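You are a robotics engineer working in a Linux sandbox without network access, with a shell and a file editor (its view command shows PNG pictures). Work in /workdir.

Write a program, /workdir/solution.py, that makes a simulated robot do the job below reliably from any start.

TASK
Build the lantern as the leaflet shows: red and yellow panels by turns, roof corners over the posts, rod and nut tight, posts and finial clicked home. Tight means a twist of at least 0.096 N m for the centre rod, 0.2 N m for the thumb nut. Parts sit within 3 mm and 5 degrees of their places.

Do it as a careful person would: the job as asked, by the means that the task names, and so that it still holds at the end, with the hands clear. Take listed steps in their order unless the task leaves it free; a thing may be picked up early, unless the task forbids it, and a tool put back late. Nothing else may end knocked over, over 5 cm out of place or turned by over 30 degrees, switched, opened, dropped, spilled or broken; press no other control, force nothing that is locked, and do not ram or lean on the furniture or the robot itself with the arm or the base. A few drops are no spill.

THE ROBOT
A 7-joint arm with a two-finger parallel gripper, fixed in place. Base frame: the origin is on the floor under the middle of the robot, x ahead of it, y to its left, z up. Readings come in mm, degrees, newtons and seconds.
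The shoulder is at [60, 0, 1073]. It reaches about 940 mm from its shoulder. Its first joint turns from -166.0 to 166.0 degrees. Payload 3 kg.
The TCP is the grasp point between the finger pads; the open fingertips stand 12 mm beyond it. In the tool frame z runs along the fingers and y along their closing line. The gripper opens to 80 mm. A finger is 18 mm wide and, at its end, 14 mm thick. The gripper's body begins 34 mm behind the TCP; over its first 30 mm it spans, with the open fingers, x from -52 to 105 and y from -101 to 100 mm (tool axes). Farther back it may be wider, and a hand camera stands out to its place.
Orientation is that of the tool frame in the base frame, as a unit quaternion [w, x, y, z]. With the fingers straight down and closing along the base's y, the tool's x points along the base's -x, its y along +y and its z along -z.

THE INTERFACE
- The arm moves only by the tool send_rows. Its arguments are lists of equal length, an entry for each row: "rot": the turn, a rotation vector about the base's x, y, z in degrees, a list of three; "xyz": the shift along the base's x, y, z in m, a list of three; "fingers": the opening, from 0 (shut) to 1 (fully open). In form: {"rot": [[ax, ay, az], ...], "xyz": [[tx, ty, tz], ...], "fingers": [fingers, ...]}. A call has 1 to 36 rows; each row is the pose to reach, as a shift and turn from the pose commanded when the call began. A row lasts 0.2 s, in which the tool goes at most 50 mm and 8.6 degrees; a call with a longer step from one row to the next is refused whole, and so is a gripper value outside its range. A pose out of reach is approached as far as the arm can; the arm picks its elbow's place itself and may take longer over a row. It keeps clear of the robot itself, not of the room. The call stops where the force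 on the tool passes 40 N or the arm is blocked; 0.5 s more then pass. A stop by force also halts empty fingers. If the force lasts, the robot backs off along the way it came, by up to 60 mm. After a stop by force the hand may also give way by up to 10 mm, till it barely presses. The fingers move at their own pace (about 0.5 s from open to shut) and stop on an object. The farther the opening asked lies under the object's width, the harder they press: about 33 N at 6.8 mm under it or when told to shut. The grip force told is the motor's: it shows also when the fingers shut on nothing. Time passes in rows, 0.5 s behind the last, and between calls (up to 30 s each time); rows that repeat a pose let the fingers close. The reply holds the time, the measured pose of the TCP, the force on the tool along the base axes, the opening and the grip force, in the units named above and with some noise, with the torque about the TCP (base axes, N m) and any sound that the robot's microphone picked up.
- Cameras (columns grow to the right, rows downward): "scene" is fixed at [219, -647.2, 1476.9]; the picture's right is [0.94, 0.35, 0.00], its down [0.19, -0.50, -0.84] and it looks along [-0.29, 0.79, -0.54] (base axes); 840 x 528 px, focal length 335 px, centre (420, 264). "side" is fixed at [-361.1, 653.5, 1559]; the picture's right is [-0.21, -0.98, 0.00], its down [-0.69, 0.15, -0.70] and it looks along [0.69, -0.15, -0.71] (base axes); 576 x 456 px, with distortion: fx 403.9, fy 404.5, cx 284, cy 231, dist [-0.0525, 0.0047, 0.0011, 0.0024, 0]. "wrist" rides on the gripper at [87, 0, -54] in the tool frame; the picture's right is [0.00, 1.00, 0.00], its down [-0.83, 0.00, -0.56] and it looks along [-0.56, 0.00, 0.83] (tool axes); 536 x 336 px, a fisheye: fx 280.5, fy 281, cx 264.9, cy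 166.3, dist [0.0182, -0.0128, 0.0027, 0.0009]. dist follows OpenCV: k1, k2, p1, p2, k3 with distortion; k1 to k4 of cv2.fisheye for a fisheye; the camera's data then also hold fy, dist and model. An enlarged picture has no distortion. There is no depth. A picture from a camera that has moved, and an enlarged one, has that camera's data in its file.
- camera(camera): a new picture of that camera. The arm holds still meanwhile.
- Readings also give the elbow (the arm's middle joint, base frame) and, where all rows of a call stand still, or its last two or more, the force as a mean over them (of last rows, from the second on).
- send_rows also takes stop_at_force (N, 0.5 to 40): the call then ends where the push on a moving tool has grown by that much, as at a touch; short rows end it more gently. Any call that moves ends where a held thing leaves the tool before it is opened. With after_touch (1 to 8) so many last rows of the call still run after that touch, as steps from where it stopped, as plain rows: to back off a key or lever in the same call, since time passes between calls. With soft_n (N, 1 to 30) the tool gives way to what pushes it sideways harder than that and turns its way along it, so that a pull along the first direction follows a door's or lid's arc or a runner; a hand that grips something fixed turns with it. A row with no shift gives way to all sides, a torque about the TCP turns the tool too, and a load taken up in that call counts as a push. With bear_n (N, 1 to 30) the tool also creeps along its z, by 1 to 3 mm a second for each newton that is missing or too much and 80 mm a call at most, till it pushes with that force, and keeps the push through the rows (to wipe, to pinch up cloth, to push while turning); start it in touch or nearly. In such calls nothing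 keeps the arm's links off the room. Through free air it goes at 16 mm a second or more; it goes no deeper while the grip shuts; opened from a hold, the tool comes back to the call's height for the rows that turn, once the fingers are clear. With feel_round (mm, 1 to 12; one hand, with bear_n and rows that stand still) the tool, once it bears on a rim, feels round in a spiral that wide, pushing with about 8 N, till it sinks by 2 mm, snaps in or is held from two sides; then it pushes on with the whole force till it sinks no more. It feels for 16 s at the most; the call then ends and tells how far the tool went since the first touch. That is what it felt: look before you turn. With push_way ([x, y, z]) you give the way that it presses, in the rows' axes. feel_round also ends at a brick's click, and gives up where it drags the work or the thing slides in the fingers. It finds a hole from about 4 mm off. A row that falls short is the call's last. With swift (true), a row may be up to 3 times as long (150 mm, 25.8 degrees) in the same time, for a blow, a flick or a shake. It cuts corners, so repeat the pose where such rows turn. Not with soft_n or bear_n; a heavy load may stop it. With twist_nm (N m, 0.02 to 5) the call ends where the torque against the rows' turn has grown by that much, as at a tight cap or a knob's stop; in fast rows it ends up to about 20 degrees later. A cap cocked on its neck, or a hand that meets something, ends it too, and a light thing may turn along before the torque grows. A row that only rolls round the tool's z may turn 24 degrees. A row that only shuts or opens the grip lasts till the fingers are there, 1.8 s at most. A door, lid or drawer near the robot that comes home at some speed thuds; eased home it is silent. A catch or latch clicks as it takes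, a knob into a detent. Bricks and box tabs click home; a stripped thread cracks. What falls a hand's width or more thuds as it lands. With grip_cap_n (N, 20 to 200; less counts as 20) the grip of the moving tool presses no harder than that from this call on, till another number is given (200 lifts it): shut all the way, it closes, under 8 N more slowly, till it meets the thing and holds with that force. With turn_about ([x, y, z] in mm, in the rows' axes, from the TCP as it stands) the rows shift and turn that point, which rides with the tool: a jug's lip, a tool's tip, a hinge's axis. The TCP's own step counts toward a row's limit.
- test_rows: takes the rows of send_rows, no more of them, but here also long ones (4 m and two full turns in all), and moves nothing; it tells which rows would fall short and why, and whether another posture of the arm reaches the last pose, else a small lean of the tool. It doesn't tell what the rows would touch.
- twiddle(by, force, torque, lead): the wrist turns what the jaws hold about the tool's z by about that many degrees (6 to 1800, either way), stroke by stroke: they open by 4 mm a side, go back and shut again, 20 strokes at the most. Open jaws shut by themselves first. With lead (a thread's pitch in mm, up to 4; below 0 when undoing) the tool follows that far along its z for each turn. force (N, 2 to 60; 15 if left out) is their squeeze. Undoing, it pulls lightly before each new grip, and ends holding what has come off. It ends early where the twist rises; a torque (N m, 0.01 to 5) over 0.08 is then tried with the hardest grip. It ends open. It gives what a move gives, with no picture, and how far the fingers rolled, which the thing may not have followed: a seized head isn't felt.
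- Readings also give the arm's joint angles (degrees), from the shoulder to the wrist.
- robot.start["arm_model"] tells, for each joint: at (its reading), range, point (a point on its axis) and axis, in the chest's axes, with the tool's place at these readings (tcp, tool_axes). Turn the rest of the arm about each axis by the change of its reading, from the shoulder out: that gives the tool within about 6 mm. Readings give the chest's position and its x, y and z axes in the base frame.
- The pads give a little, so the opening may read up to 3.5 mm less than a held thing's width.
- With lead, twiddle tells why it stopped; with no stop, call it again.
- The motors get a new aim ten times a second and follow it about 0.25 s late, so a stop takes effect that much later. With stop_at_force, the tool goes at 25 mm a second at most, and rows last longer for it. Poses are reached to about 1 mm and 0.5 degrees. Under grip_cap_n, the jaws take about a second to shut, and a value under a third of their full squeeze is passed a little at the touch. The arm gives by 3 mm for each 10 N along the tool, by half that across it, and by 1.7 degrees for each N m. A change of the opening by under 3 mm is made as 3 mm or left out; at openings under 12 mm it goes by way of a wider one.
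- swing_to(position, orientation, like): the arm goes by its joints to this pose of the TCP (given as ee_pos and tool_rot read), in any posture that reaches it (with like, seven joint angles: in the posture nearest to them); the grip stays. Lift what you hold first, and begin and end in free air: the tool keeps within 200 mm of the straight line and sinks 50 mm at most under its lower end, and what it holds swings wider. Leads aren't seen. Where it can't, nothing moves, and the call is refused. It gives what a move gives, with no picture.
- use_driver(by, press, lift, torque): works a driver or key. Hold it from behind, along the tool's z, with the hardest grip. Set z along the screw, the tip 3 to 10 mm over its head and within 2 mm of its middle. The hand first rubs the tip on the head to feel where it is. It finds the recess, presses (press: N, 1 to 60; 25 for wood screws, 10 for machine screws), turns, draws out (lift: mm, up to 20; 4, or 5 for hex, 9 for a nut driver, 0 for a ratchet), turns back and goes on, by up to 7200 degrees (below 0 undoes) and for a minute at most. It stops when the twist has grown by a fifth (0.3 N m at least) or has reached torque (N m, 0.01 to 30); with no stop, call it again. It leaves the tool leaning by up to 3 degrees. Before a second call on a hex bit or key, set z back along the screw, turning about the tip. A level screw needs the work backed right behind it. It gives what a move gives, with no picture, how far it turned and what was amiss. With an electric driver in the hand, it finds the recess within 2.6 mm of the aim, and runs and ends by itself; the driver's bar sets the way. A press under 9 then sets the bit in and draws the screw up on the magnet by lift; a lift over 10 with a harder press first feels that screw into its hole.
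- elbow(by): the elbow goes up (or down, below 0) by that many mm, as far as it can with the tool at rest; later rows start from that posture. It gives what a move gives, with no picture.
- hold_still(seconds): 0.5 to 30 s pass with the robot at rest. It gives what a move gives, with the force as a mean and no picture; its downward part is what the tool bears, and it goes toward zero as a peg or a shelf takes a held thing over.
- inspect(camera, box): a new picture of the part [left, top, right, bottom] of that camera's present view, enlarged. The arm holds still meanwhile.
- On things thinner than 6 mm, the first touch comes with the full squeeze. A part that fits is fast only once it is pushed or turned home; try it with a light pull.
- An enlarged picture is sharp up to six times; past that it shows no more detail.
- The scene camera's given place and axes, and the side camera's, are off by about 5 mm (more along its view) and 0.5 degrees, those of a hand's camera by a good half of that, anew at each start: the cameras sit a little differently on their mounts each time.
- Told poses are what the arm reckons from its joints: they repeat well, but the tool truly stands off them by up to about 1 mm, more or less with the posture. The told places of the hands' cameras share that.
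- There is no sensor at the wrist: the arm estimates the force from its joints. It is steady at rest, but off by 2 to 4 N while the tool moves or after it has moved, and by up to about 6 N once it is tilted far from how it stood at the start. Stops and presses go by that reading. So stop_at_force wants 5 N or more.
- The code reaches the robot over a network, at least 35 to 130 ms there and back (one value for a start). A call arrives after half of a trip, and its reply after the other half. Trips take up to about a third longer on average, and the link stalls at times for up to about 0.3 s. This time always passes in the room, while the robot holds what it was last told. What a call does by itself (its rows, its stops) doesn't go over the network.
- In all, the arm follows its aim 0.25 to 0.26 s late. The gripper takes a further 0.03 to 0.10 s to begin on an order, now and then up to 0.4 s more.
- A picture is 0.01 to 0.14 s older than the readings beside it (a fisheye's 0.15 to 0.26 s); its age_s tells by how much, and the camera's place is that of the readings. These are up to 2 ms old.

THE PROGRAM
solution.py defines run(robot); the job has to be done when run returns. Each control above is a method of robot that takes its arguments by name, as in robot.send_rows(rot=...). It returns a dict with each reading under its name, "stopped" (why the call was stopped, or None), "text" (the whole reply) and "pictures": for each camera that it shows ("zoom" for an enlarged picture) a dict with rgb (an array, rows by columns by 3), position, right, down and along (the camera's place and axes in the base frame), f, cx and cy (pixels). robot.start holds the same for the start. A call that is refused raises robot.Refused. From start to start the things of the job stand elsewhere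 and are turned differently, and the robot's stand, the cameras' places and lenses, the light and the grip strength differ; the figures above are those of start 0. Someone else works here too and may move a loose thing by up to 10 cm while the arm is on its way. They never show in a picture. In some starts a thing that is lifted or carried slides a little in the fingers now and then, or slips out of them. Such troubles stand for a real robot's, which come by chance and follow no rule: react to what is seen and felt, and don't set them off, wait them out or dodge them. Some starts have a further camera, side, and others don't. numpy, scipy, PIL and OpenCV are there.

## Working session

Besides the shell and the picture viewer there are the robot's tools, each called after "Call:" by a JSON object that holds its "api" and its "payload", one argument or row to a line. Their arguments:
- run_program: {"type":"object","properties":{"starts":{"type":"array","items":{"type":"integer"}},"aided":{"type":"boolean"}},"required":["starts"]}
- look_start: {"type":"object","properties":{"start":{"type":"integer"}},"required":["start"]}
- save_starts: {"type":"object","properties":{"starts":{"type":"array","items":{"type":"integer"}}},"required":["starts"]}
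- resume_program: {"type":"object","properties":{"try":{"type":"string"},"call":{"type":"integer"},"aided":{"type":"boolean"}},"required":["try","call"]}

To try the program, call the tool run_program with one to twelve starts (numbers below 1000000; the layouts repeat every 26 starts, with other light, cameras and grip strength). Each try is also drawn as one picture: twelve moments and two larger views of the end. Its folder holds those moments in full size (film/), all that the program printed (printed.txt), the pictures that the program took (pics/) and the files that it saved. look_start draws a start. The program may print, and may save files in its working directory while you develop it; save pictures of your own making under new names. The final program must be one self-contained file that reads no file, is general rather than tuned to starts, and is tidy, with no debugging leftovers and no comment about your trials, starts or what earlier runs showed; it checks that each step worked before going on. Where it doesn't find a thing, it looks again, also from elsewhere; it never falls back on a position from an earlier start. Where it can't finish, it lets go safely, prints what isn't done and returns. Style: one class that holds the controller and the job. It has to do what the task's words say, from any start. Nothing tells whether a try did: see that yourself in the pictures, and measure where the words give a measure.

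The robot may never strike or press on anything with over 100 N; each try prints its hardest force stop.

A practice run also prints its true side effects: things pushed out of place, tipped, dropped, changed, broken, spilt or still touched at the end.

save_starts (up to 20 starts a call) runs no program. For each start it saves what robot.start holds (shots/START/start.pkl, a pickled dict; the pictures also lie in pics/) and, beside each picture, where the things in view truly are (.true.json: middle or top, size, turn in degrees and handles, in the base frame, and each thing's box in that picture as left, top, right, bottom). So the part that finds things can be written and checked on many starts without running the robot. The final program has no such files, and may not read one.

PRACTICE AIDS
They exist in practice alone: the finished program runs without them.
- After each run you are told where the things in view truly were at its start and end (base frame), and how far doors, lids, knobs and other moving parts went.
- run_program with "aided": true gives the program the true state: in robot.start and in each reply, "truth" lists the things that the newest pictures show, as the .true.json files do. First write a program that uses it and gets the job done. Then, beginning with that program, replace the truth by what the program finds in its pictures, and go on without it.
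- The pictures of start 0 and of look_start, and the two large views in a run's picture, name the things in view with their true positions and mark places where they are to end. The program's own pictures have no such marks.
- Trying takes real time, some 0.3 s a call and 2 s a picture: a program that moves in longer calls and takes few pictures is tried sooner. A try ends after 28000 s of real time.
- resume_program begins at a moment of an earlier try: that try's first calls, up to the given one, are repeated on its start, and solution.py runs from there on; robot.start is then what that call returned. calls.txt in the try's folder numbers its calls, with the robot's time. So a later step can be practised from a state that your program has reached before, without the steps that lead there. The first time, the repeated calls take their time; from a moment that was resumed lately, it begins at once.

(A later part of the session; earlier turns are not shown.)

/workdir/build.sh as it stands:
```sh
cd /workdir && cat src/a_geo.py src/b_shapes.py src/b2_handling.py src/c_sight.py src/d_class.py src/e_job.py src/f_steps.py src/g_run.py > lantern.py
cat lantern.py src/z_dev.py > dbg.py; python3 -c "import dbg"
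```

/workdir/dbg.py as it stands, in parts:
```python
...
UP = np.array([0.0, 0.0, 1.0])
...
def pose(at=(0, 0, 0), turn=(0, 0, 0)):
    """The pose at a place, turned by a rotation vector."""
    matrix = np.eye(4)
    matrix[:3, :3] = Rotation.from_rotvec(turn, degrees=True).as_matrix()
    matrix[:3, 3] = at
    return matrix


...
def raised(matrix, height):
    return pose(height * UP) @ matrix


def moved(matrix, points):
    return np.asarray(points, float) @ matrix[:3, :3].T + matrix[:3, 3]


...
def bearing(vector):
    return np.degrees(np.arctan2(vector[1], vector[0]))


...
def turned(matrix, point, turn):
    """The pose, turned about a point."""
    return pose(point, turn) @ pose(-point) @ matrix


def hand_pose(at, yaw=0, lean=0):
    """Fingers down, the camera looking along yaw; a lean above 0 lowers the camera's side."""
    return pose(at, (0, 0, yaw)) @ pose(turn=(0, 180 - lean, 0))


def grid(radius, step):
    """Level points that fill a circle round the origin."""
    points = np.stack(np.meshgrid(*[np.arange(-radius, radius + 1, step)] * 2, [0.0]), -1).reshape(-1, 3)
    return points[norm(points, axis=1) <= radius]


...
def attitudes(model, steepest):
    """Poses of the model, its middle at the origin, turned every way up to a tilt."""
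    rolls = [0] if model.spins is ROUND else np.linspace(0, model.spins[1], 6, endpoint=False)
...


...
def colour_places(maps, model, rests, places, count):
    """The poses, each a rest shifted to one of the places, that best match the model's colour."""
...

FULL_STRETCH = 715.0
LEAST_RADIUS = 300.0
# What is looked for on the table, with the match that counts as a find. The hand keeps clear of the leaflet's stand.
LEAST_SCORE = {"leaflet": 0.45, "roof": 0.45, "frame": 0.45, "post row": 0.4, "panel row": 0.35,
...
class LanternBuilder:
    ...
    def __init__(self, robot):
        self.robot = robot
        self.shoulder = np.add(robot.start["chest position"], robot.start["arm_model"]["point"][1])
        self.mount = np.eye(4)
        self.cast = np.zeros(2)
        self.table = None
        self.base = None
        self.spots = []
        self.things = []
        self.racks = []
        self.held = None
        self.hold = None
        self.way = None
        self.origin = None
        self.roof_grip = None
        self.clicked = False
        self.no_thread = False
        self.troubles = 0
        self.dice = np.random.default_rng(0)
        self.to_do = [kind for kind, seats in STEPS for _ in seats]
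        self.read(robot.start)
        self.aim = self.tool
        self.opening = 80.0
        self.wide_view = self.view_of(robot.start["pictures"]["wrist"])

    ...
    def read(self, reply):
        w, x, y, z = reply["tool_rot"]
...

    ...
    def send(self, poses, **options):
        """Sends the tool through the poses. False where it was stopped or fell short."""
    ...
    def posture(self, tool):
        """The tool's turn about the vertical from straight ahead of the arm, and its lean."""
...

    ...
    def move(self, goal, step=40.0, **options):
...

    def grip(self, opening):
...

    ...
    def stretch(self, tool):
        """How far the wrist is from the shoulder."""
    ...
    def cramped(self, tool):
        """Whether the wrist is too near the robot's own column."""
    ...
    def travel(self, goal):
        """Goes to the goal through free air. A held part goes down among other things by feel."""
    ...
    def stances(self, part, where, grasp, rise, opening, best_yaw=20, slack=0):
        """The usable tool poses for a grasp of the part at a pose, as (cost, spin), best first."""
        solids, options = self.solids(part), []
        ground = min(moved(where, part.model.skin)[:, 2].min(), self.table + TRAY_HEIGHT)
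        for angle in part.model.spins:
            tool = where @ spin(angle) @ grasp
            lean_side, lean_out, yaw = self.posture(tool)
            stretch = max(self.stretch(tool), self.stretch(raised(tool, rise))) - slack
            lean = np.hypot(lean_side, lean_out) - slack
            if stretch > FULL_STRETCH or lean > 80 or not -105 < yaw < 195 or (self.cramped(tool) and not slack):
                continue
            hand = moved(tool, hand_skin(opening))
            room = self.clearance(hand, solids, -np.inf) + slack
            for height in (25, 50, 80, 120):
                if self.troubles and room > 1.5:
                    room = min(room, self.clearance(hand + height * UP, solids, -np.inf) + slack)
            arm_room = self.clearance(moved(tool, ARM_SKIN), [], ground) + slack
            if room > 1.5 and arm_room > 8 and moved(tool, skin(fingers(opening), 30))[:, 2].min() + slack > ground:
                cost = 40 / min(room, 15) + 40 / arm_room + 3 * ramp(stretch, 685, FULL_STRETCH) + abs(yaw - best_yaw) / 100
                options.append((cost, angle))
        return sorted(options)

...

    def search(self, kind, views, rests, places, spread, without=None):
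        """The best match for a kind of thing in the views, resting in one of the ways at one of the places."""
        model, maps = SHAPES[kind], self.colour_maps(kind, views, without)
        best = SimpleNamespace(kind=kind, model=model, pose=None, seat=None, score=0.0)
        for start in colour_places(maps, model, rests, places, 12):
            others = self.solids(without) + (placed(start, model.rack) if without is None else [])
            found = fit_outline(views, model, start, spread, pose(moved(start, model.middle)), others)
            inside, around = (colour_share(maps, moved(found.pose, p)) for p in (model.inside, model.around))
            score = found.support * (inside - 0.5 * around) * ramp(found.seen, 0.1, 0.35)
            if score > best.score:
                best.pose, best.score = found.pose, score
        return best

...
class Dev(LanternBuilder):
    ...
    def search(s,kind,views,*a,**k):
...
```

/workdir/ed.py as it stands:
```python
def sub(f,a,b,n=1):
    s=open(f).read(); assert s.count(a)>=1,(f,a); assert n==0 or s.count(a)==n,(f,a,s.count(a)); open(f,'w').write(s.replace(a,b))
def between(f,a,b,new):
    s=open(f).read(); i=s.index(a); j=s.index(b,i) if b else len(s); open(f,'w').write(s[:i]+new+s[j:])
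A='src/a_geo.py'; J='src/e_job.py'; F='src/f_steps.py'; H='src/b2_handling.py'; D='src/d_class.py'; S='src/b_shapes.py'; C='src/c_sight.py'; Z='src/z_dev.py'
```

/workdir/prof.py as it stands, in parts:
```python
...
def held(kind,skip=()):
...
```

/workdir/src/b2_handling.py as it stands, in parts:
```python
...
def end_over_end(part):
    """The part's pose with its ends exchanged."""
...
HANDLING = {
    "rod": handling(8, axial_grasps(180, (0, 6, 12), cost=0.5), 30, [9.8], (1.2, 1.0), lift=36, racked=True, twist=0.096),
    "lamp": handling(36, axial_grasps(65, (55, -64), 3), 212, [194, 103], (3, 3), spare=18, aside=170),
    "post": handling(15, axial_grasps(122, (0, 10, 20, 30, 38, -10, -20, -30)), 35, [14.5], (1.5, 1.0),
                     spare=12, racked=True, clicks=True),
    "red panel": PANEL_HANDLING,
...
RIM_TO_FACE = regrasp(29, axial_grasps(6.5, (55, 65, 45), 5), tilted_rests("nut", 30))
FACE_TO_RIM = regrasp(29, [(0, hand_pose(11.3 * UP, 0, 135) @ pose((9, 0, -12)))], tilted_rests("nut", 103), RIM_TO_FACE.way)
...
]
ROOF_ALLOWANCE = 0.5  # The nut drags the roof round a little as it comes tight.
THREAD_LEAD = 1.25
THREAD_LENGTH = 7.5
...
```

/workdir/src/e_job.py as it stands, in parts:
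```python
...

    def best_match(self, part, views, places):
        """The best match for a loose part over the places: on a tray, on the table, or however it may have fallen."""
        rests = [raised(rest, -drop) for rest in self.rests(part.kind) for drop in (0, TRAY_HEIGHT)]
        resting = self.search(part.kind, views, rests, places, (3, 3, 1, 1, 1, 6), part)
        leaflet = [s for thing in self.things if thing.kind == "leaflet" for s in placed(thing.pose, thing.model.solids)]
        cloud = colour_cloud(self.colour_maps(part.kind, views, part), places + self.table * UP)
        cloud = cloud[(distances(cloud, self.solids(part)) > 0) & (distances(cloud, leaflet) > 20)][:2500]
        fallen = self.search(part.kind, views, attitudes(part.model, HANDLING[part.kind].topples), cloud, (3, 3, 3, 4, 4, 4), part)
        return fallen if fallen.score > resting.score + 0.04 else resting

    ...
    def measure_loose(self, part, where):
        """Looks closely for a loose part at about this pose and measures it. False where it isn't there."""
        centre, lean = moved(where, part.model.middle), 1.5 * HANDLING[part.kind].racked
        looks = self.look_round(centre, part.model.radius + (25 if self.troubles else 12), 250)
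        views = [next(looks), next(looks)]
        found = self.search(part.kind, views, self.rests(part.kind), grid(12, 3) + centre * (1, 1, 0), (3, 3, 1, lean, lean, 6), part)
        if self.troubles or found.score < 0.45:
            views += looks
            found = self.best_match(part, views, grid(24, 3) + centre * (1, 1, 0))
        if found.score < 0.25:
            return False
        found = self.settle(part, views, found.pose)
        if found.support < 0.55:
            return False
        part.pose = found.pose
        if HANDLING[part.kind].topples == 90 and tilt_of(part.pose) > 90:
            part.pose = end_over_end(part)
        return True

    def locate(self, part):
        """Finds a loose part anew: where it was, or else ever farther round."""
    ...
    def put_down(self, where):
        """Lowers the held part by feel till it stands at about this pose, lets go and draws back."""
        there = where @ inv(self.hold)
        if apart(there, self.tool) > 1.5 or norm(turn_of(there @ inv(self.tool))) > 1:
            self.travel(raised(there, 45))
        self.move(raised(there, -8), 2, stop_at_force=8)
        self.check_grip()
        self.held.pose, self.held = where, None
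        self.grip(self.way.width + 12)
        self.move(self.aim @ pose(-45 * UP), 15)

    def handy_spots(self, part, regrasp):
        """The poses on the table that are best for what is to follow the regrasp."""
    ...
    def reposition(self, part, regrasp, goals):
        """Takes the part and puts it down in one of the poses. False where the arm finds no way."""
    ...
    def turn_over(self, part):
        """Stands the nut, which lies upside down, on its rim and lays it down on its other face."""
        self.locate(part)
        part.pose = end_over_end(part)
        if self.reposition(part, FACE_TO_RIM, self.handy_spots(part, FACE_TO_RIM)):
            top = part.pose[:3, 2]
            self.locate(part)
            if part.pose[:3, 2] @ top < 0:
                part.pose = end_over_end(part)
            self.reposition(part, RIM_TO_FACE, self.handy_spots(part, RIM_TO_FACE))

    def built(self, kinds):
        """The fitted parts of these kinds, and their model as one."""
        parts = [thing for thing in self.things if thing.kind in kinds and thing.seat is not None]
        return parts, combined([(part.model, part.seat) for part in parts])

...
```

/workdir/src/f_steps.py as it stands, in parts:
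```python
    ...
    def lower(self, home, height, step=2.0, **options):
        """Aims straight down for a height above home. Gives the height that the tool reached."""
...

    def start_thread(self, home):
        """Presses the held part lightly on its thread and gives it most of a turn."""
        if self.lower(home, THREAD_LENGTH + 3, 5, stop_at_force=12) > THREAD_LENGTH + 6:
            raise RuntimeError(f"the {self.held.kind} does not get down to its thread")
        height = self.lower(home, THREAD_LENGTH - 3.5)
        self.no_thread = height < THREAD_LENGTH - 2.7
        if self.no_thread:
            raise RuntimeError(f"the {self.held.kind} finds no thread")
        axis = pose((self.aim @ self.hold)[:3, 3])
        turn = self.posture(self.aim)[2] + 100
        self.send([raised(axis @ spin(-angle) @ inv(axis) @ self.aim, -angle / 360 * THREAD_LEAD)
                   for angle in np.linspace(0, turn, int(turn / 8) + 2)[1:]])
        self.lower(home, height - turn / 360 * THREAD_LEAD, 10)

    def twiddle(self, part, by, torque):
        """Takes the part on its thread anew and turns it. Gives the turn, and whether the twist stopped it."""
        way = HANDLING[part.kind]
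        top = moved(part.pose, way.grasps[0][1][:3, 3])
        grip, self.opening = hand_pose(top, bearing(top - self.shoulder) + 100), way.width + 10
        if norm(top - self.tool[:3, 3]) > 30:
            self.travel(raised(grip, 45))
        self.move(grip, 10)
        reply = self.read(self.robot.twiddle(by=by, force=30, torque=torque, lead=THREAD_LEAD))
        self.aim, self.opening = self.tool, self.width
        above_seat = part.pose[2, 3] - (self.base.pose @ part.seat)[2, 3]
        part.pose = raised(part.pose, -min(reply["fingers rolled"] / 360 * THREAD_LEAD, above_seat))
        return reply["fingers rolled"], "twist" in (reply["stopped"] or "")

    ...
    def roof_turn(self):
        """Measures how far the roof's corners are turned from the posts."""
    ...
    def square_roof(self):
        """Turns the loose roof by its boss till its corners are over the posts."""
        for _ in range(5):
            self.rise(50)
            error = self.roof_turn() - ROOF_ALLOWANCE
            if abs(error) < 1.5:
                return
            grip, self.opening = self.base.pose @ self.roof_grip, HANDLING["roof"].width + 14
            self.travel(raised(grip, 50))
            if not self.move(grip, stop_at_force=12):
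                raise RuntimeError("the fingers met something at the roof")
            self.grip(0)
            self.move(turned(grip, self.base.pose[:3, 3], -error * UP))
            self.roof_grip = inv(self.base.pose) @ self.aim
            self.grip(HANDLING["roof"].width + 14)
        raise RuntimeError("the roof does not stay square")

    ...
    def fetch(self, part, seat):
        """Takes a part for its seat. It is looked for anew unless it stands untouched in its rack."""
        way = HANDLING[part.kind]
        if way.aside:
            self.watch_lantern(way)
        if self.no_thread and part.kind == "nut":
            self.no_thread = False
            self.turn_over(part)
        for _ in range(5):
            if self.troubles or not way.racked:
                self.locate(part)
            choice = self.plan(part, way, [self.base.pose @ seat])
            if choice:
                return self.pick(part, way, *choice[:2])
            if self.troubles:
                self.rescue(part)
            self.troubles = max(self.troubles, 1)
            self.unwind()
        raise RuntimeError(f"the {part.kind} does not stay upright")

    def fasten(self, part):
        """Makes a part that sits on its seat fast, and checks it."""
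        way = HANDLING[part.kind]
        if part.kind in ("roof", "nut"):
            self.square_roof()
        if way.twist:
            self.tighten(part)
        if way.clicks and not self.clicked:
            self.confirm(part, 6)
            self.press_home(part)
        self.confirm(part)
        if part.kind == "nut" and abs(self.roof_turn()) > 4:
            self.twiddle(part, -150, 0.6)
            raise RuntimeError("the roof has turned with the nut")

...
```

```bash
cd /workdir && for r in runs/042_start* runs/043_start*; do echo $r $(grep " lows" $r/log.txt | grep " 4.0>" | grep "10.5>" | cut -c1-90 | tr '\n' '|'); done; W=200 ./lg 043_start66 9 | grep -v search | head -60
```

```text
runs/042_start53 lows 10.5>11.3 4.0>7.6 6.7>6.9|
runs/042_start54 lows 10.5>11.2 4.0>7.8 7.0>6.9| lows 10.5>10.4 4.0>6.9 6.0>6.1|
runs/042_start55 lows 10.5>10.7 4.0>7.7 6.9>6.8| lows 10.5>10.1 4.0>6.7 5.9>6.1|
runs/042_start56 lows 10.5>11.0 4.0>7.7 6.8>6.8| lows 10.5>10.8 4.0>6.5 5.7>5.5|
runs/042_start57 lows 10.5>10.2 4.0>7.9 7.1>6.8| lows 10.5>10.1 4.0>7.2 6.4>6.1|
runs/042_start58 lows 10.5>10.9 4.0>7.8 7.0>6.7| lows 10.5>11.2 4.0>7.3 6.5>6.4|
runs/042_start59 lows 10.5>11.4 4.0>7.8 6.9>6.8| lows 10.5>11.3 4.0>6.6 5.8>5.8|
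runs/042_start60 lows 10.5>11.1 4.0>7.8 6.9>7.1| lows 10.5>10.1 4.0>6.1 5.2>5.3|
runs/042_start61 lows 10.5>11.1 4.0>8.0 7.2>7.2|
runs/042_start62 lows 10.5>10.1 4.0>8.1 7.3>7.0| lows 10.5>11.0 4.0>6.4 5.6>5.4|
runs/042_start63 lows 10.5>11.4 4.0>7.8 6.9>6.8| lows 10.5>10.8 4.0>6.4 5.5>5.8|
runs/042_start64 lows 10.5>10.3 4.0>8.0 7.2>7.0| lows 10.5>11.6 4.0>6.7 5.9>6.0|
runs/043_start65 lows 10.5>10.5 4.0>8.0 7.2>6.7| lows 10.5>10.5 4.0>6.4 5.6>5.7|
runs/043_start66 lows 10.5>10.6 4.0>7.5 6.7>6.5|
runs/043_start67 lows 10.5>10.5 4.0>7.6 6.8>6.8| lows 10.5>10.5 4.0>6.9 6.1>6.3|
runs/043_start68 lows 10.5>9.8 4.0>7.7 6.9>7.3|
--- step 9 red panel at [58.5 33.8 16.0 | 0 0 120.0]
 joints [38, 1, 5, 141, 0, 38, -14]
 plan red panel H pick [-8. 23. 19.] 608 tests 1 0.1s
 fit127 #598 red panel q=0.92 seen 0.50 d [-0.2 1.8 -0.1 | 0.2 -0.1 -0.1] true-fit [ 0.2 -1.7 0.3] tilt 0/0.2 yaw -134
 picked #602 w 3.9 g 36
 #604 send_rows {}: heard: thud
!! DEV DROP
 from [567.6 285.0 1002.6 | 0.3 -1.9 45.0]
!! Trying again, as the red panel slipped out of the fingers.
 joints [32, 22, -1, 70, -5, 109, -14]
 fit136 #624 red panel q=0.68 seen 0.49 d [-2.6 -0.9 0.5 | 0.3 -0.8 -4.8] settle 18 of 0.55 0.58 0.42 0.49 0.52 0.36 0.67 0.54 0.68 0.58 0.50 0.56 0.62 0.60 0.61 0.54 0.48 0.57 0.68 0.47 0.64 0.42 0.4
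 plan red panel H NONE tests 0 0.1s
 plan red panel 0 NONE tests 0 0.1s
 plan red panel 0 NONE tests 0 0s
 plan red panel 1 pick [-25. -8. 110.] 501 tests 1 0.4s
 fit137 #628 red panel q=1.00 seen 0.28 d [-1.9 -1.9 0 | 0 0 0.1] true-fit [ 5.5 -9.3 22.1] tilt 26/25.8 yaw -134
 picked #633 w 55.0 g 36
 fit138 #637 red panel held q=0.75 seen 0.57 d [-4.6 0 3.7 | 0.1 0.8 -0.1] foot [-3.6 0. 4.7] first 0.56 true-fit [-0.1 -1.2 26.8] tilt 1/0.7 yaw -93
 put down #641 [331.1 305.8 740.3 | 0 0 87.1] [-43. -28. 123.]
 joints [25, 2, 43, 159, -92, 48, -26]
 fit147 #660 red panel q=0.90 seen 0.76 d [0.3 0.7 -2.3 | -0.2 0 -0.6] settle 0 of 0.90 0.92 0.45 0.48 0.91 0.38 0.92 0.62 0.73 0.64 0.60 0.63 0.66 0.72 0.61 0.69 0.77 0.61 0.41 0.59 0.91 0.68 0.92 0.
 plan red panel H NONE tests 0 0s
 plan red panel 0 NONE tests 0 0s
 plan red panel 0 NONE tests 0 0s
 plan red panel 1 NONE tests 0 0.4s
 #661 test_rows {}: would fall short: row 6, 7, 8 (row 6: joint 3, 6 at its end (1 is at the shoulder); short by 25.0 mm and 18.0 degrees; another posture of the arm reaches the last pose)
 #662 test_rows {}: would fall short: row 6, 7, 8 (row 6: joint 3, 6 at its end (1 is at the shoulder); short by 24.0 mm and 14.0 degrees; another posture of the arm reaches the last pose)
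 #663 test_rows {}: would fall short: row 5, 8, 9 (row 5: the arm would meet the robot's body; short by 34.0 mm and 39.0 degrees; no clear posture reaches the last pose from here; it does with the too
 #664 test_rows {}: would fall short: row 5 (row 5: the arm would meet the robot's body; short by 29.0 mm and 40.0 degrees; no clear posture reaches the last pose from here; it does with the tool turn
 #665 test_rows {}: would fall short: row 6, 7, 8 (row 6: joint 3, 6 at its end (1 is at the shoulder); short by 27.0 mm and 23.0 degrees; another posture of the arm reaches the last pose)
 #666 test_rows {}: would fall short: row 6, 7, 8 (row 6: joint 3, 6 at its end (1 is at the shoulder); short by 25.0 mm and 17.0 degrees; another posture of the arm reaches the last pose)
 #667 test_rows {}: would fall short: row 7, 8, 9 (row 7: the arm would meet the robot's body; short by 9.0 mm and 12.0 degrees; another posture of the arm reaches the last pose)
 #668 test_rows {}: would fall short: row 8, 9 (row 8: the arm would meet the robot's body; short by 32.0 mm and 38.0 degrees; another posture of the arm reaches the last pose)
 #669 test_rows {}: would fall short: row 8, 9 (row 8: joint 3, 7 at its end (1 is at the shoulder); short by 30.0 mm and 43.0 degrees; no clear posture reaches the last pose from here; it does with t
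 #670 test_rows {}: would fall short: row 5, 8, 9 (row 5: the arm would meet the robot's body; short by 16.0 mm and 28.0 degrees; no clear posture reaches the last pose from here; it does with the too
 plan red panel 1 pick [-34. -16. 116.] 283 tests 11 0.8s
 #672 send_rows {}: out of reach, approached as far as the arm can: row 14 (row 14: the arm would meet the robot's body; short by 9.0 mm and 8.0 degrees)
!! Trying again, as the arm did not get through.
 #674 send_rows {}: out of reach, approached as far as the arm can: row 1 (row 1: the arm would meet the robot's body; short by 6.0 mm and 0 degrees)
 #675 send_rows {}: out of reach, approached as far as the arm can: row 1 (row 1: the arm would meet the robot's body; short by 24.0 mm and 7.0 degrees)
 joints [-28, -28, 91, 166, -51, -4, -26] UNWOUND [56, -32, 1, 137, 1, 70, -1]
 fit151 #683 red panel q=0.84 seen 0.75 d [0 0 -0.1 | 0 0 0] settle 0 of 0.84 0.84 0.39 0.57 0.57 0.38 0.84 0.51 0.57 0.62 0.54 0.56 0.66 0.54 0.52 0.56 0.28 0.58 0.81 0.42 0.41 0.68 0.36 0.45 0.47 0.
 plan red panel H NONE tests 0 0s
 plan red panel 0 NONE tests 0 0s
 plan red panel 0 NONE tests 0 0s
 plan red panel 1 NONE tests 0 0.4s
 plan red panel 1 pick [-23. -11. 116.] 281 tests 1 0.9s
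 fit152 #686 red panel q=0.96 seen 0.50 d [-0.3 0.5 0.2 | 0 0 0] true-fit [ 0.3 -0.6 0.2] tilt 90/90.0 yaw -94
 #689 send_rows {'stop_at_force': 7}: stopped in row 4: the force on the tool changed by as much as was asked; the commanded pose now lies on the row's line, as far along as the tool got
 picked #691 w 54.6 g 36
 #692 send_rows {}: out of reach, approached as far as the arm can: row 16 (row 16: the arm would meet the robot's body; short by 10.0 mm and 9.0 degrees)
!! Trying again, as the arm did not get through.
 #693 send_rows {}: out of reach, approached as far as the arm can: row 11 (row 11: the arm would meet the robot's body; short by 11.0 mm and 6.0 degrees)
!! Letting go here, as the arm did not get through.
 #694 send_rows {'stop_at_force': 8}: stopped in row 20: the force on the tool changed by as much as was asked; the commanded pose now lies on the row's line, as far along as the tool got
 joints [137, 27, -55, 165, 27, -5, -113] UNWOUND [58, -32, 1, 136, 1, 71, -1]
 fit156 #704 red panel q=0.87 seen 0.76 d [0 0 0 | -0.1 0 0] settle 0 of 0.87 0.88 0.37 0.89 0.56 0.40 0.88 0.59 0.73 0.71 0.57 0.57 0.64 0.74 0.58 0.48 0.70 0.88 0.54 0.46 0.58 0.25 0.52 0.47 0.50 0.
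 plan red panel H NONE tests 0 0s
 plan red panel 0 NONE tests 0 0s
 plan red panel 0 NONE tests 0 0s
```

```bash
cd /workdir && ./sm2 042 039 038 037 | cut -c1-200
```

```text
Traceback (most recent call last):
  File "/workdir/./sm2", line 14, in <module>
    elif l.startswith(' plan') and 'NONE' not in l: steps[-1].append(re.search(r' (H|\d) pick',l).group(1))
                                                                     ^^^^^^^^^^^^^^^^^^^^^^^^^^^^^^^^^^
AttributeError: 'NoneType' object has no attribute 'group'
```

```bash
cd /workdir && cat src/c_sight.py | sed -n 120,239p; cat mock2.py
```

```text
        return (total - 0.001 * (flat ** 2).sum(1)).reshape(moves.shape[:-1])

    moves = dice.normal(size=(2000, count)) * dice.uniform(0.2, 1.2, (2000, 1))
    moves, best = moves[np.argsort(-merits(moves, 1))[:400]], []
    while len(best) < 8 and len(moves):
        best.append(moves[0])
        moves = moves[norm(np.tensordot(moves - moves[0], motions, 1), axis=2).max(1) > 0.5 * typical]
    best = np.array(best)
    for share in (0.3, 0.15, 0.07):
        moves = best[:, None] + share * dice.normal(size=(len(best), 80, count)) * np.linspace(0, 1.3, 80)[:, None]
        merit = merits(moves, share)
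        best = moves[np.arange(len(best)), merit.argmax(1)]
    return best[np.argsort(-merit.max(1))]


def fit_outline(views, model, start, spread, about=None, others=(), mount_spread=(0,) * 6):
    """Moves a model until its outline lies on the edges that the views show.

    spread: how far off the start may be, as a shift and a turn in the axes of the pose `about`.
    others: solids that may hide it. mount_spread: the same for the camera on its mount.
    Gives the pose, the share of the outline that is seen, the share of that which lies on edges
    (support), and the camera's correction."""
    about = pose(start[:3, 3]) if about is None else about
    ways = np.diag(np.array([*spread, *mount_spread], float))
    ways = ways[ways.any(1)]

    def where(state):
        return about @ pose(state[:3], state[3:6]) @ inv(about) @ start

    def shown(state, view, points):
        mount = view.camera @ pose(state[6:9], state[9:]) @ inv(view.camera)
        return project(view, moved(inv(mount) @ where(state), points))

    def sights_at(state):
        """For each view: the pixels of the visible outline, its normals, and how each way moves it."""
        sights, part = [], where(state)
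        for view in views:
            eye = view.camera[:3, 3]
            edges = outline(model, moved(inv(part), eye))
            edges = edges[within(view, shown(state, view, edges[:, :3]))]
            edges = edges[~hidden(eye, moved(part, edges[:, :3]), [*placed(part, model.solids), *view.hand, *others])]
            if len(edges):
                pixels, anchors = shown(state, view, edges[:, :3]), shown(state, view, edges[:, 6:])
                normals = unit(shown(state, view, edges[:, :3] + 0.2 * edges[:, 3:6]) - pixels)[:, ::-1] * (-1, 1)
                motion = np.array([(shown(state + way / 100, view, edges[:, 6:]) - anchors) * 100 for way in ways])
                sights.append((view, pixels, normals, motion))
        return sights if sum(len(sight[1]) for sight in sights) >= 12 else []

    def polished(move):
        """The move refined by robust least squares, and the share of the outline that then lies on edges."""
        for reach in (4, 3):
            sights = sights_at(move @ ways)
            if not sights:
                return move, 0.0
            slopes = np.hstack([(motion * normals).sum(2) for *_, normals, motion in sights])
            miss, trust = np.hstack([nearest_edges(*sight[:3], reach) for sight in sights])
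            step = np.zeros(len(ways))
            for _ in range(6):
                weighted = slopes * trust / (1 + (miss - step @ slopes) ** 2) ** 2 / 4
                step = np.linalg.solve(weighted @ slopes.T + np.eye(len(ways)), weighted @ miss - move)
            move = move + step
        return move, importance(sights) @ ((np.abs(miss - step @ slopes) < 1.2) & (trust > 0.3))

    sights = sights_at(np.zeros(12))
    tries = [polished(move) for move in [np.zeros(len(ways)), *rough_matches(sights, len(ways))[:4]]] if sights else []
    move, _ = max(tries, key=lambda entry: entry[1] - 0.004 * entry[0] @ entry[0], default=(np.zeros(len(ways)), 0))
    move, support = polished(move)
    state = move @ ways
    seen = max((len(sight[1]) for sight in sights), default=0) / len(outline(model, 1000 * heading(0)))
    return SimpleNamespace(pose=where(state), support=support, seen=seen, mount=pose(state[6:9], state[9:]))


def colour_cloud(maps, places):
    """The points in space, over the places, at which the views agree in showing the colour; the surest mostly first."""
    ball = 4 * np.vstack([np.eye(3), -np.eye(3)])
    layers = [places + height * UP for height in range(2, 250, 4)]
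    points = np.vstack([layer[colour_share(maps, layer[:, None]) > 0.3] for layer in layers])
    share = colour_share(maps, points[:, None] + ball) + np.random.default_rng(0).uniform(0, 0.35, len(points))
    return points[np.argsort(-share)]


def attitudes(model, steepest):
    """Poses of the model, its middle at the origin, turned every way up to a tilt."""
    rolls = [0] if model.spins is ROUND else np.linspace(0, model.spins[1], 6, endpoint=False)
    return [spin(angle) @ pose(turn=(0, tilt, 0)) @ spin(roll) @ pose(-model.middle)
            for tilt in range(0, steepest + 1, 10) for roll in rolls
            for angle in np.linspace(0, 360, 1 + int(35 * np.sin(np.radians(tilt))), endpoint=False)]


def self_cover(maps, model, where):
    """How much of the model's surround the views show against the model itself, as a ratio to the rest."""
    eyes = moved(inv(where), [view.camera[:3, 3] for view, _ in maps])
    share = np.mean([hidden(eye, 3 * model.around - 2 * eye, model.solids) for eye in eyes])
    return share / (1 - 0.8 * share)


def colour_places(maps, model, rests, places, count):
    """The poses, each a rest shifted to one of the places, that best match the model's colour."""
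    scored = []
    for rest in rests:
        kept, inside, around = places, moved(rest, model.inside), moved(rest, model.around)
        for points, limit in ((3, 8000), (12, 1500), (96, 300)):
            share = colour_share(maps, kept[:, None] + inside[:points])
            if points > 3:
                share -= 0.8 * colour_share(maps, kept[:, None] + around[:points])
            best = np.argsort(-share)[:min(limit, 50 + len(share) // 4)]
            kept, share = kept[best], share[best]
        if len(kept) and share[0] > 0.08:
            gain = 1 + 0.8 * self_cover(maps, model, pose(kept[0]) @ rest)
            scored += [(value * gain, place, rest) for value, place in zip(share, kept) if value > 0.08]
    chosen, spacing = [], 0.6 * min(model.radius, 40)
    ends = [0 * UP, 2 * model.middle] + ([model.edges[0, :3]] if model.spins is CORNERS else [])
    for _, place, rest in sorted(scored, key=lambda entry: -entry[0]):
        candidate = rest.copy()
        candidate[:3, 3] += place
        if len(chosen) < count and all(norm(moved(candidate - other, ends), axis=1).max() > spacing for other in chosen):
            chosen.append(candidate)
    return chosen


from mock import *
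class R(B):
    def best_match(s,part,*a): return SimpleNamespace(pose=part.pose,score=1)
    def locate(s,part): pass
    def pick(s,part,way,*a):
        W=[r.way for r in RESCUES[part.kind]]+[FACE_TO_RIM.way]
        s.ways+='H' if way is HANDLING[part.kind] else str([w is way for w in W].index(True)); B.pick(s,part,way,*a)
    def nudge(s,part):
        try: B.nudge(s,part); s.ways+='N'
        except RuntimeError: pickle.dump(dict(k=s.k,part=part,things=s.things,racks=s.racks,spots=s.spots),open('v/nw_%d_%d.pkl'%(s.k,len(s.out)),'wb')); raise
    def put_down(s,where):
        part=s.held; B.put_down(s,where)
        if part.kind=='nut':
            t=tilt_of(where); c=moved(where,part.model.middle); a=bearing(where[:3,2]); c[2]=moved(where,part.model.skin)[:,2].min()+(14.4 if t>60 else 6.25)
            part.pose=pose(c,(0,0,a))@pose(turn=(0,90 if t>60 else 0,0))@pose(-part.model.middle)
    def fill(s,kind,seat):
        s.now=kind; part=min(s.loose(kind),key=lambda t:apart(t.pose,pose(s.shoulder))); P=part.pose; rng=s.rng
        if kind=='nut':
            s.ways=''; s.no_thread=True; s.troubles=1; s.aim=s.tool=s.robot.T=s.high_pose(s.ahead())
            try: s.fetch(part,seat); s.out.append('flip:'+s.ways)
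            except RuntimeError as e: s.out.append('flip:%s!%s'%(s.ways,e))
            s.held=None; s.opening=60; part.pose=P
        if kind in RESCUES and (kind in('rod','lamp','finial','nut') or rng.random()<0.5):
            for rep in range(2 if kind in('rod','lamp') else 1):
                while 1:
                    u=rng.random(); c=(1-u)*P[:3,3]+u*s.base.pose[:3,3]+rng.normal(0,60,3); loc=moved(inv(s.spots[0]),c); c[2]=740+8*(abs(loc[1])>130)
                    part.pose=pose(c,(0,0,rng.uniform(0,360)))@tilted_rests(kind,90,90*(rng.random()<0.75))[0]
                    if -40<loc[0]<290 and s.clearance(moved(part.pose,part.model.skin),s.solids(part),-np.inf)>0.5: break
                s.troubles=1; s.ways=''; s.aim=s.tool=s.robot.T=s.high_pose(s.ahead()); t=time.time(); where=(loc[:2].round(),round((bearing(part.pose[:3,2])-s.ahead())%360))
                try: s.fetch(part,seat); s.out.append('%s:%s'%(kind[:3],s.ways))
                except RuntimeError as e: s.out.append('%s:%s!(%s %s %s)'%(kind[:3],s.ways,str(e)[:18],*where))
                s.held=None; s.opening=60
        part.seat=seat; part.pose=s.base.pose@seat
for k in map(int,sys.argv[1:]):
    t=time.time(); r=Robot(k); b=R(r); b.k=k; r.b=b; b.seen={}; b.notes=[]; b.out=[]; b.rng=np.random.default_rng(k); b.rise=lambda h:None
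    b.build(); print(k,sum('!' in o for o in b.out),len(b.out),*[o for o in b.out if len(o.split(':')[1])>2 and o[4:] not in('10H','21H')],'room',r.worst['-room'][:2],'%.0fs'%(time.time()-t),flush=True)
```

```bash
cd /workdir && for r in runs/03[7-9]_* runs/042_*; do n=$(grep -c "left the tool" $r/log.txt); [ $n -gt 0 ] && echo $r $(grep "slipped out" $r/log.txt | sed 's/!! Trying again, as the //; s/ slipped out.*//' | tr '\n' ','); done; echo; for r in runs/042_*; do echo $r $(grep '^!!' $r/log.txt | sed 's/!! Trying again, as the //' | cut -c1-40 | tr '\n' '|'); done
```

```text
runs/037_start20
runs/039_start34 frame,
runs/039_start36 rod,
runs/039_start43 rod,
runs/042_start53 rod,red panel,
runs/042_start61 rod,nut,nut,
runs/042_start62 yellow panel,

runs/042_start53 rod slipped out of the fingers.|red panel slipped out of the fingers.|arm finds no way to take the red panel.|arm finds no way to take the red panel.|arm finds no way to take the red panel.|arm finds no way to take the red panel.|arm finds no way to take the red panel.|!! 1571, in build|
runs/042_start54 lamp does not come to rest on its seat.|!! DONE|
runs/042_start55 nut does not go in.|!! DONE|
runs/042_start56 nut does not get down to its thread.|!! DONE|
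runs/042_start57 !! DONE|
runs/042_start58 !! DONE|
runs/042_start59 !! DONE|
runs/042_start60 !! DONE|
runs/042_start61 rod slipped out of the fingers.|nut slipped out of the fingers.|nut slipped out of the fingers.|nut does not get tight.|nut does not get tight.|nut does not get tight.|nut does not get tight.|!! , line 1571, in build|
runs/042_start62 yellow panel slipped out of the fingers.|roof is not where it was.|!! DONE|
runs/042_start63 !! DONE|
runs/042_start64 roof is not where it was.|!! DONE|
```

```bash
cd /workdir && cat > /tmp/e1.py <<'EOF'
from ed import *
between(F,'    def start_thread(self, home):','    def twiddle(self','''    def stroke(self, centre, turn):
        """The tool's poses as it turns a part so far down its thread."""
        return [raised(turned(self.aim, centre, -angle * UP), -angle / 360 * THREAD_LEAD)
                for angle in np.linspace(0, turn, int(abs(turn) / 8) + 2)]

    def start_thread(self, home):
        """Presses the held part lightly on its thread and gives it most of a turn. The thread has to bear it."""
        if self.lower(home, THREAD_LENGTH + 3, 5, stop_at_force=12) > THREAD_LENGTH + 6:
            raise RuntimeError(f"the {self.held.kind} does not get down to its thread")
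        self.lower(home, THREAD_LENGTH - 3.5)
        stroke = self.stroke((self.aim @ self.hold)[:3, 3], self.posture(self.aim)[2] + 100)
        self.no_thread = self.send(stroke) and self.tool[2, 3] < self.aim[2, 3] + 1
        if self.no_thread:
            self.send(stroke[::-1])
            raise RuntimeError(f"the {self.held.kind} finds no thread")
        self.move(raised(self.aim, self.tool[2, 3] - self.aim[2, 3]))

    def reach_round(self, part, yaw):
        """Brings the open fingers round a part on its thread."""
        way = HANDLING[part.kind]
        top = moved(part.pose, way.grasps[0][1][:3, 3])
        grip, self.opening = hand_pose(top, bearing(top - self.shoulder) + yaw), way.width + 10
        if norm(top - self.tool[:3, 3]) > 30:
            self.travel(raised(grip, 45))
        self.move(grip, 10)

    def loosen(self, part):
        """Turns a tight part most of a turn back."""
        self.reach_round(part, -80)
        self.grip(0)
        self.send(self.stroke(self.aim[:3, 3], -260))
        self.grip(HANDLING[part.kind].width + 10)

''')
between(F,'''        way = HANDLING[part.kind]
        top = moved(part.pose, way.grasps[0][1][:3, 3])
        grip, self.opening = hand_pose(top, bearing(top - self.shoulder) + 100)''','        reply = self.read(self.robot.twiddle','''        self.reach_round(part, 100)
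''')
sub(F,'''        if part.kind == "nut" and abs(self.roof_turn()) > 4:
            self.twiddle(part, -150, 0.6)
            raise''','''        turn = self.roof_turn() if part.kind == "nut" else 0
        if abs(turn) > 4:
            self.roof_allowance = np.clip(self.roof_allowance - turn / 2, -2.5, 2.5)
            self.loosen(part)
            raise''')
sub(F,'self.roof_turn() - ROOF_ALLOWANCE','self.roof_turn() - self.roof_allowance')
sub(H,'ROOF_ALLOWANCE = 0.5  # The nut drags the roof round a little as it comes tight.\n','')
sub(D,'''        self.roof_grip = None
''','''        self.roof_grip = None
        self.roof_allowance = 0.5  # The nut drags the roof round a little as it comes tight.
''')
sub(F,'''            self.no_thread = False
            self.turn_over(part)''','''            self.turn_over(part)''')
between(J,'        if self.reposition(part, FACE_TO_RIM','    def built(self','''        on_rim = self.reposition(part, FACE_TO_RIM, self.handy_spots(part, FACE_TO_RIM))
        self.no_thread, top = False, part.pose[:3, 2]
        if on_rim:
            self.locate(part)
            if part.pose[:3, 2] @ top < 0:
                part.pose = end_over_end(part)
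            self.reposition(part, RIM_TO_FACE, self.handy_spots(part, RIM_TO_FACE))

''')
sub(J,'self.move(raised(there, -8), 2, stop_at_force=8)','self.move(raised(there, -35), 2, stop_at_force=8)')
sub(D,'''FULL_STRETCH = 715.0
''','''FULL_STRETCH = 715.0
LEAST_STRETCH = 330.0
''')
sub(D,'''            if stretch > FULL_STRETCH or lean > 80 or not -105 < yaw < 195 or (self.cramped(tool) and not slack):
                continue
''','''            too_near = self.stretch(tool) < LEAST_STRETCH or (self.cramped(tool) and not slack)
            if too_near or stretch > FULL_STRETCH or lean > 80 or not -105 < yaw < 195:
                continue
''')
sub(D,'''    def search(self, kind, views, rests, places, spread, without=None):
        """The best match for a kind of thing in the views, resting in one of the ways at one of the places."""''','''    def search(self, kind, views, rests, places, spread, without=None, hints=()):
        """The best match for a kind of thing in the views: in one of the rests at one of the places, or near a hint."""''')
sub(D,'for start in colour_places(maps, model, rests, places, 12):','for start in [*hints, *colour_places(maps, model, rests, places, 12)]:')
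sub(J,'def best_match(self, part, views, places):','def best_match(self, part, views, places, hints=()):')
sub(J,'''        fallen = self.search(part.kind, views, attitudes(part.model, HANDLING[part.kind].topples), cloud, (3, 3, 3, 4, 4, 4), part)
''','''        tumbled = attitudes(part.model, HANDLING[part.kind].topples)
        fallen = self.search(part.kind, views, tumbled, cloud, (3, 3, 3, 4, 4, 4), part, hints)
''')
sub(J,'grid(24, 3) + centre * (1, 1, 0))\n        if found.score < 0.25','grid(24, 3) + centre * (1, 1, 0), [where])\n        if found.score < 0.25')
EOF
python3 /tmp/e1.py && bash build.sh && sed -n '/def twiddle/,/def tighten/p' src/f_steps.py && awk 'length>130{print FILENAME": "FNR": "length}' src/[a-g]*.py
```

```text
    def twiddle(self, part, by, torque):
        """Takes the part on its thread anew and turns it. Gives the turn, and whether the twist stopped it."""
        self.reach_round(part, 100)
        reply = self.read(self.robot.twiddle(by=by, force=30, torque=torque, lead=THREAD_LEAD))
        self.aim, self.opening = self.tool, self.width
        above_seat = part.pose[2, 3] - (self.base.pose @ part.seat)[2, 3]
        part.pose = raised(part.pose, -min(reply["fingers rolled"] / 360 * THREAD_LEAD, above_seat))
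        return reply["fingers rolled"], "twist" in (reply["stopped"] or "")

    def tighten(self, part):
src/b2_handling.py: 100: 140
src/b2_handling.py: 109: 133
src/e_job.py: 49: 134
src/e_job.py: 99: 135
src/e_job.py: 300: 133
```

```bash
cd /workdir && awk 'length>120{print FILENAME":"FNR": "length" "$0}' src/[a-g]*.py | cut -c1-175
```

```text
src/b2_handling.py:72: 122     "rod": handling(8, axial_grasps(180, (0, 6, 12), cost=0.5), 30, [9.8], (1.2, 1.0), lift=36, racked=True, twist=0.096),
src/b2_handling.py:78: 126     "frame": handling(10.5, [(0, hand_pose((40, 0, 13)))], 96, [80, 6.5], (1.5, 1.5), ("post", "rod"), aside=170, topples=40),
src/b2_handling.py:95: 125 FACE_TO_RIM = regrasp(29, [(0, hand_pose(11.3 * UP, 0, 135) @ pose((9, 0, -12)))], tilted_rests("nut", 103), RIM_TO_FACE.way)
src/b2_handling.py:98: 121     "rod": [STANDING["rod"], lay_out("rod", 15.5, (80, 60, 100, 40, 20, 8)), lay_out("rod", 7.6, (128, 150, 185), 15.5)],
src/b2_handling.py:100: 140              regrasp(74.5, [(0, pose((0, 10, 37.2), (-90, 0, 0)) @ hand_pose((0, 0, 0)))], tilted_rests("lamp", 90), STANDING["lamp"].way)],
src/b2_handling.py:105: 130               regrasp(4, face_grasps((66, 94, 38, 120, 12), (90, 65, 115, 40, 140)), tilted_rests(kind, 90, 0), EDGE_TO_FOOT.way)]
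src/b2_handling.py:109: 133 PUSHERS = [(0.03 * abs(lean), hand_pose((1.5 + 9 * abs(heading(lean)[1])) * UP, 0, lean) @ pose(-12 * UP)) for lean in (0, -18, -34)]
src/b2_handling.py:128: 122                         3 * heading(np.array([0, 180])), 2.7 * heading(np.array([20, 200, 160, 340, 60, 240, 120, 300]))])
src/b_shapes.py:80: 121     return shape("wood", CORNERS, prism(98, 0, BASE_HEIGHT), [sixfold([side, socket, loop(moved(spin(30), groove), 6)])])
src/b_shapes.py:121: 125     "lamp": shape("pale", ROUND, edges=[ring(9.4, 74.5)], profile=[(19, 0), (19, 18), (18, 18), (18, 74.5)], rims=[0, 1, 3]),
src/b_shapes.py:150: 121                 contour.append(line(foot + r0 * out + h0 * UP, foot + r1 * out + h1 * UP, np.clip((h1 - h0) / 10, 1, 4)))
src/c_sight.py:235: 121         if len(chosen) < count and all(norm(moved(candidate - other, ends), axis=1).max() > spacing for other in chosen):
src/d_class.py:92: 123             poses.append(pose(at, (0, 0, bearing(at - self.shoulder))) @ pose(turn=(*lean, 0)) @ hand_pose((0, 0, 0), yaw))
src/d_class.py:199: 121         poses = [step for start, end in zip([self.aim, *waypoints], waypoints) for step in [*self.path(start, end), end]]
src/d_class.py:225: 124                 cost = 40 / min(room, 15) + 40 / arm_room + 3 * ramp(stretch, 685, FULL_STRETCH) + abs(yaw - best_yaw) / 100
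src/d_class.py:348: 124         self.spots = [pose(self.base.pose[:3, 3], (0, 0, self.ahead())) @ pose((-150, y, 0)) for y in (0, -45, 45, -90, 90)]
src/d_class.py:363: 121             self.cast[:] = np.clip(np.median(sample(tint(views[1].image), wood[None])[0], 0) - (0.45, 0.24), -0.12, 0.12)
src/d_class.py:379: 126             return [pose((self.table + 2) * UP, (0, 0, self.ahead() + a)) @ pose(turn=(0, -60, 0)) for a in range(-40, 41, 8)]
src/d_class.py:381: 124             lying = [pose(height * UP, (0, tilt, 0)) @ pose(-SHAPES[kind].middle) for tilt, height in ((83, 11), (60, 8.3))]
src/d_class.py:384: 124         angles = self.ahead() + np.arange(-30, 31, 3) if "row" in kind else [0] if spins is ROUND else range(0, spins[1], 6)
src/e_job.py:18: 121         leaflet = [s for thing in self.things if thing.kind == "leaflet" for s in placed(thing.pose, thing.model.solids)]
src/e_job.py:36: 122             starts += [one @ pose(share * part.model.middle) for one in starts[::5] for share in (-0.3, -0.15, 0.15, 0.3)]
src/e_job.py:49: 134         found = self.search(part.kind, views, self.rests(part.kind), grid(12, 3) + centre * (1, 1, 0), (3, 3, 1, lean, lean, 6), part)
src/e_job.py:99: 135                 if self.can_pass([raised(there, way.lift), there, raised(there, way.lift), raised(home, way.hover), raised(home, -5)]):
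src/e_job.py:215: 122         points, solids, middle = moved(part.pose, part.model.skin), self.solids(part), moved(part.pose, part.model.middle)
src/e_job.py:219: 122             rooms = [self.clearance(points + share * length * heading(angle), solids, -np.inf) for share in (0.3, 0.6, 1)]
src/e_job.py:228: 122                     yield cost + extra + abs(side) / 7 - merit, start @ spin(turn) @ grasp, (length + 10) * heading(angle)
src/e_job.py:235: 122             if (all(self.clearance(moved(tool, hand_skin(0)), solids, -np.inf) > 1.5 for tool in self.path(start, end, 8))
src/e_job.py:268: 124         found = max((self.fit([view], whole, pose(shift) @ self.base.pose, (spread, spread, 0.5, 0, 0, 0.7 * spread), parts)
src/e_job.py:300: 133         seat = next((seat for seat in seats if self.can_pass([raised(self.home(seat), height) for height in (way.hover, -5)])), None)
src/f_steps.py:212: 121         """Puts down what is still held, opens the fingers and rises. A part that has left its rack goes on the table."""
```

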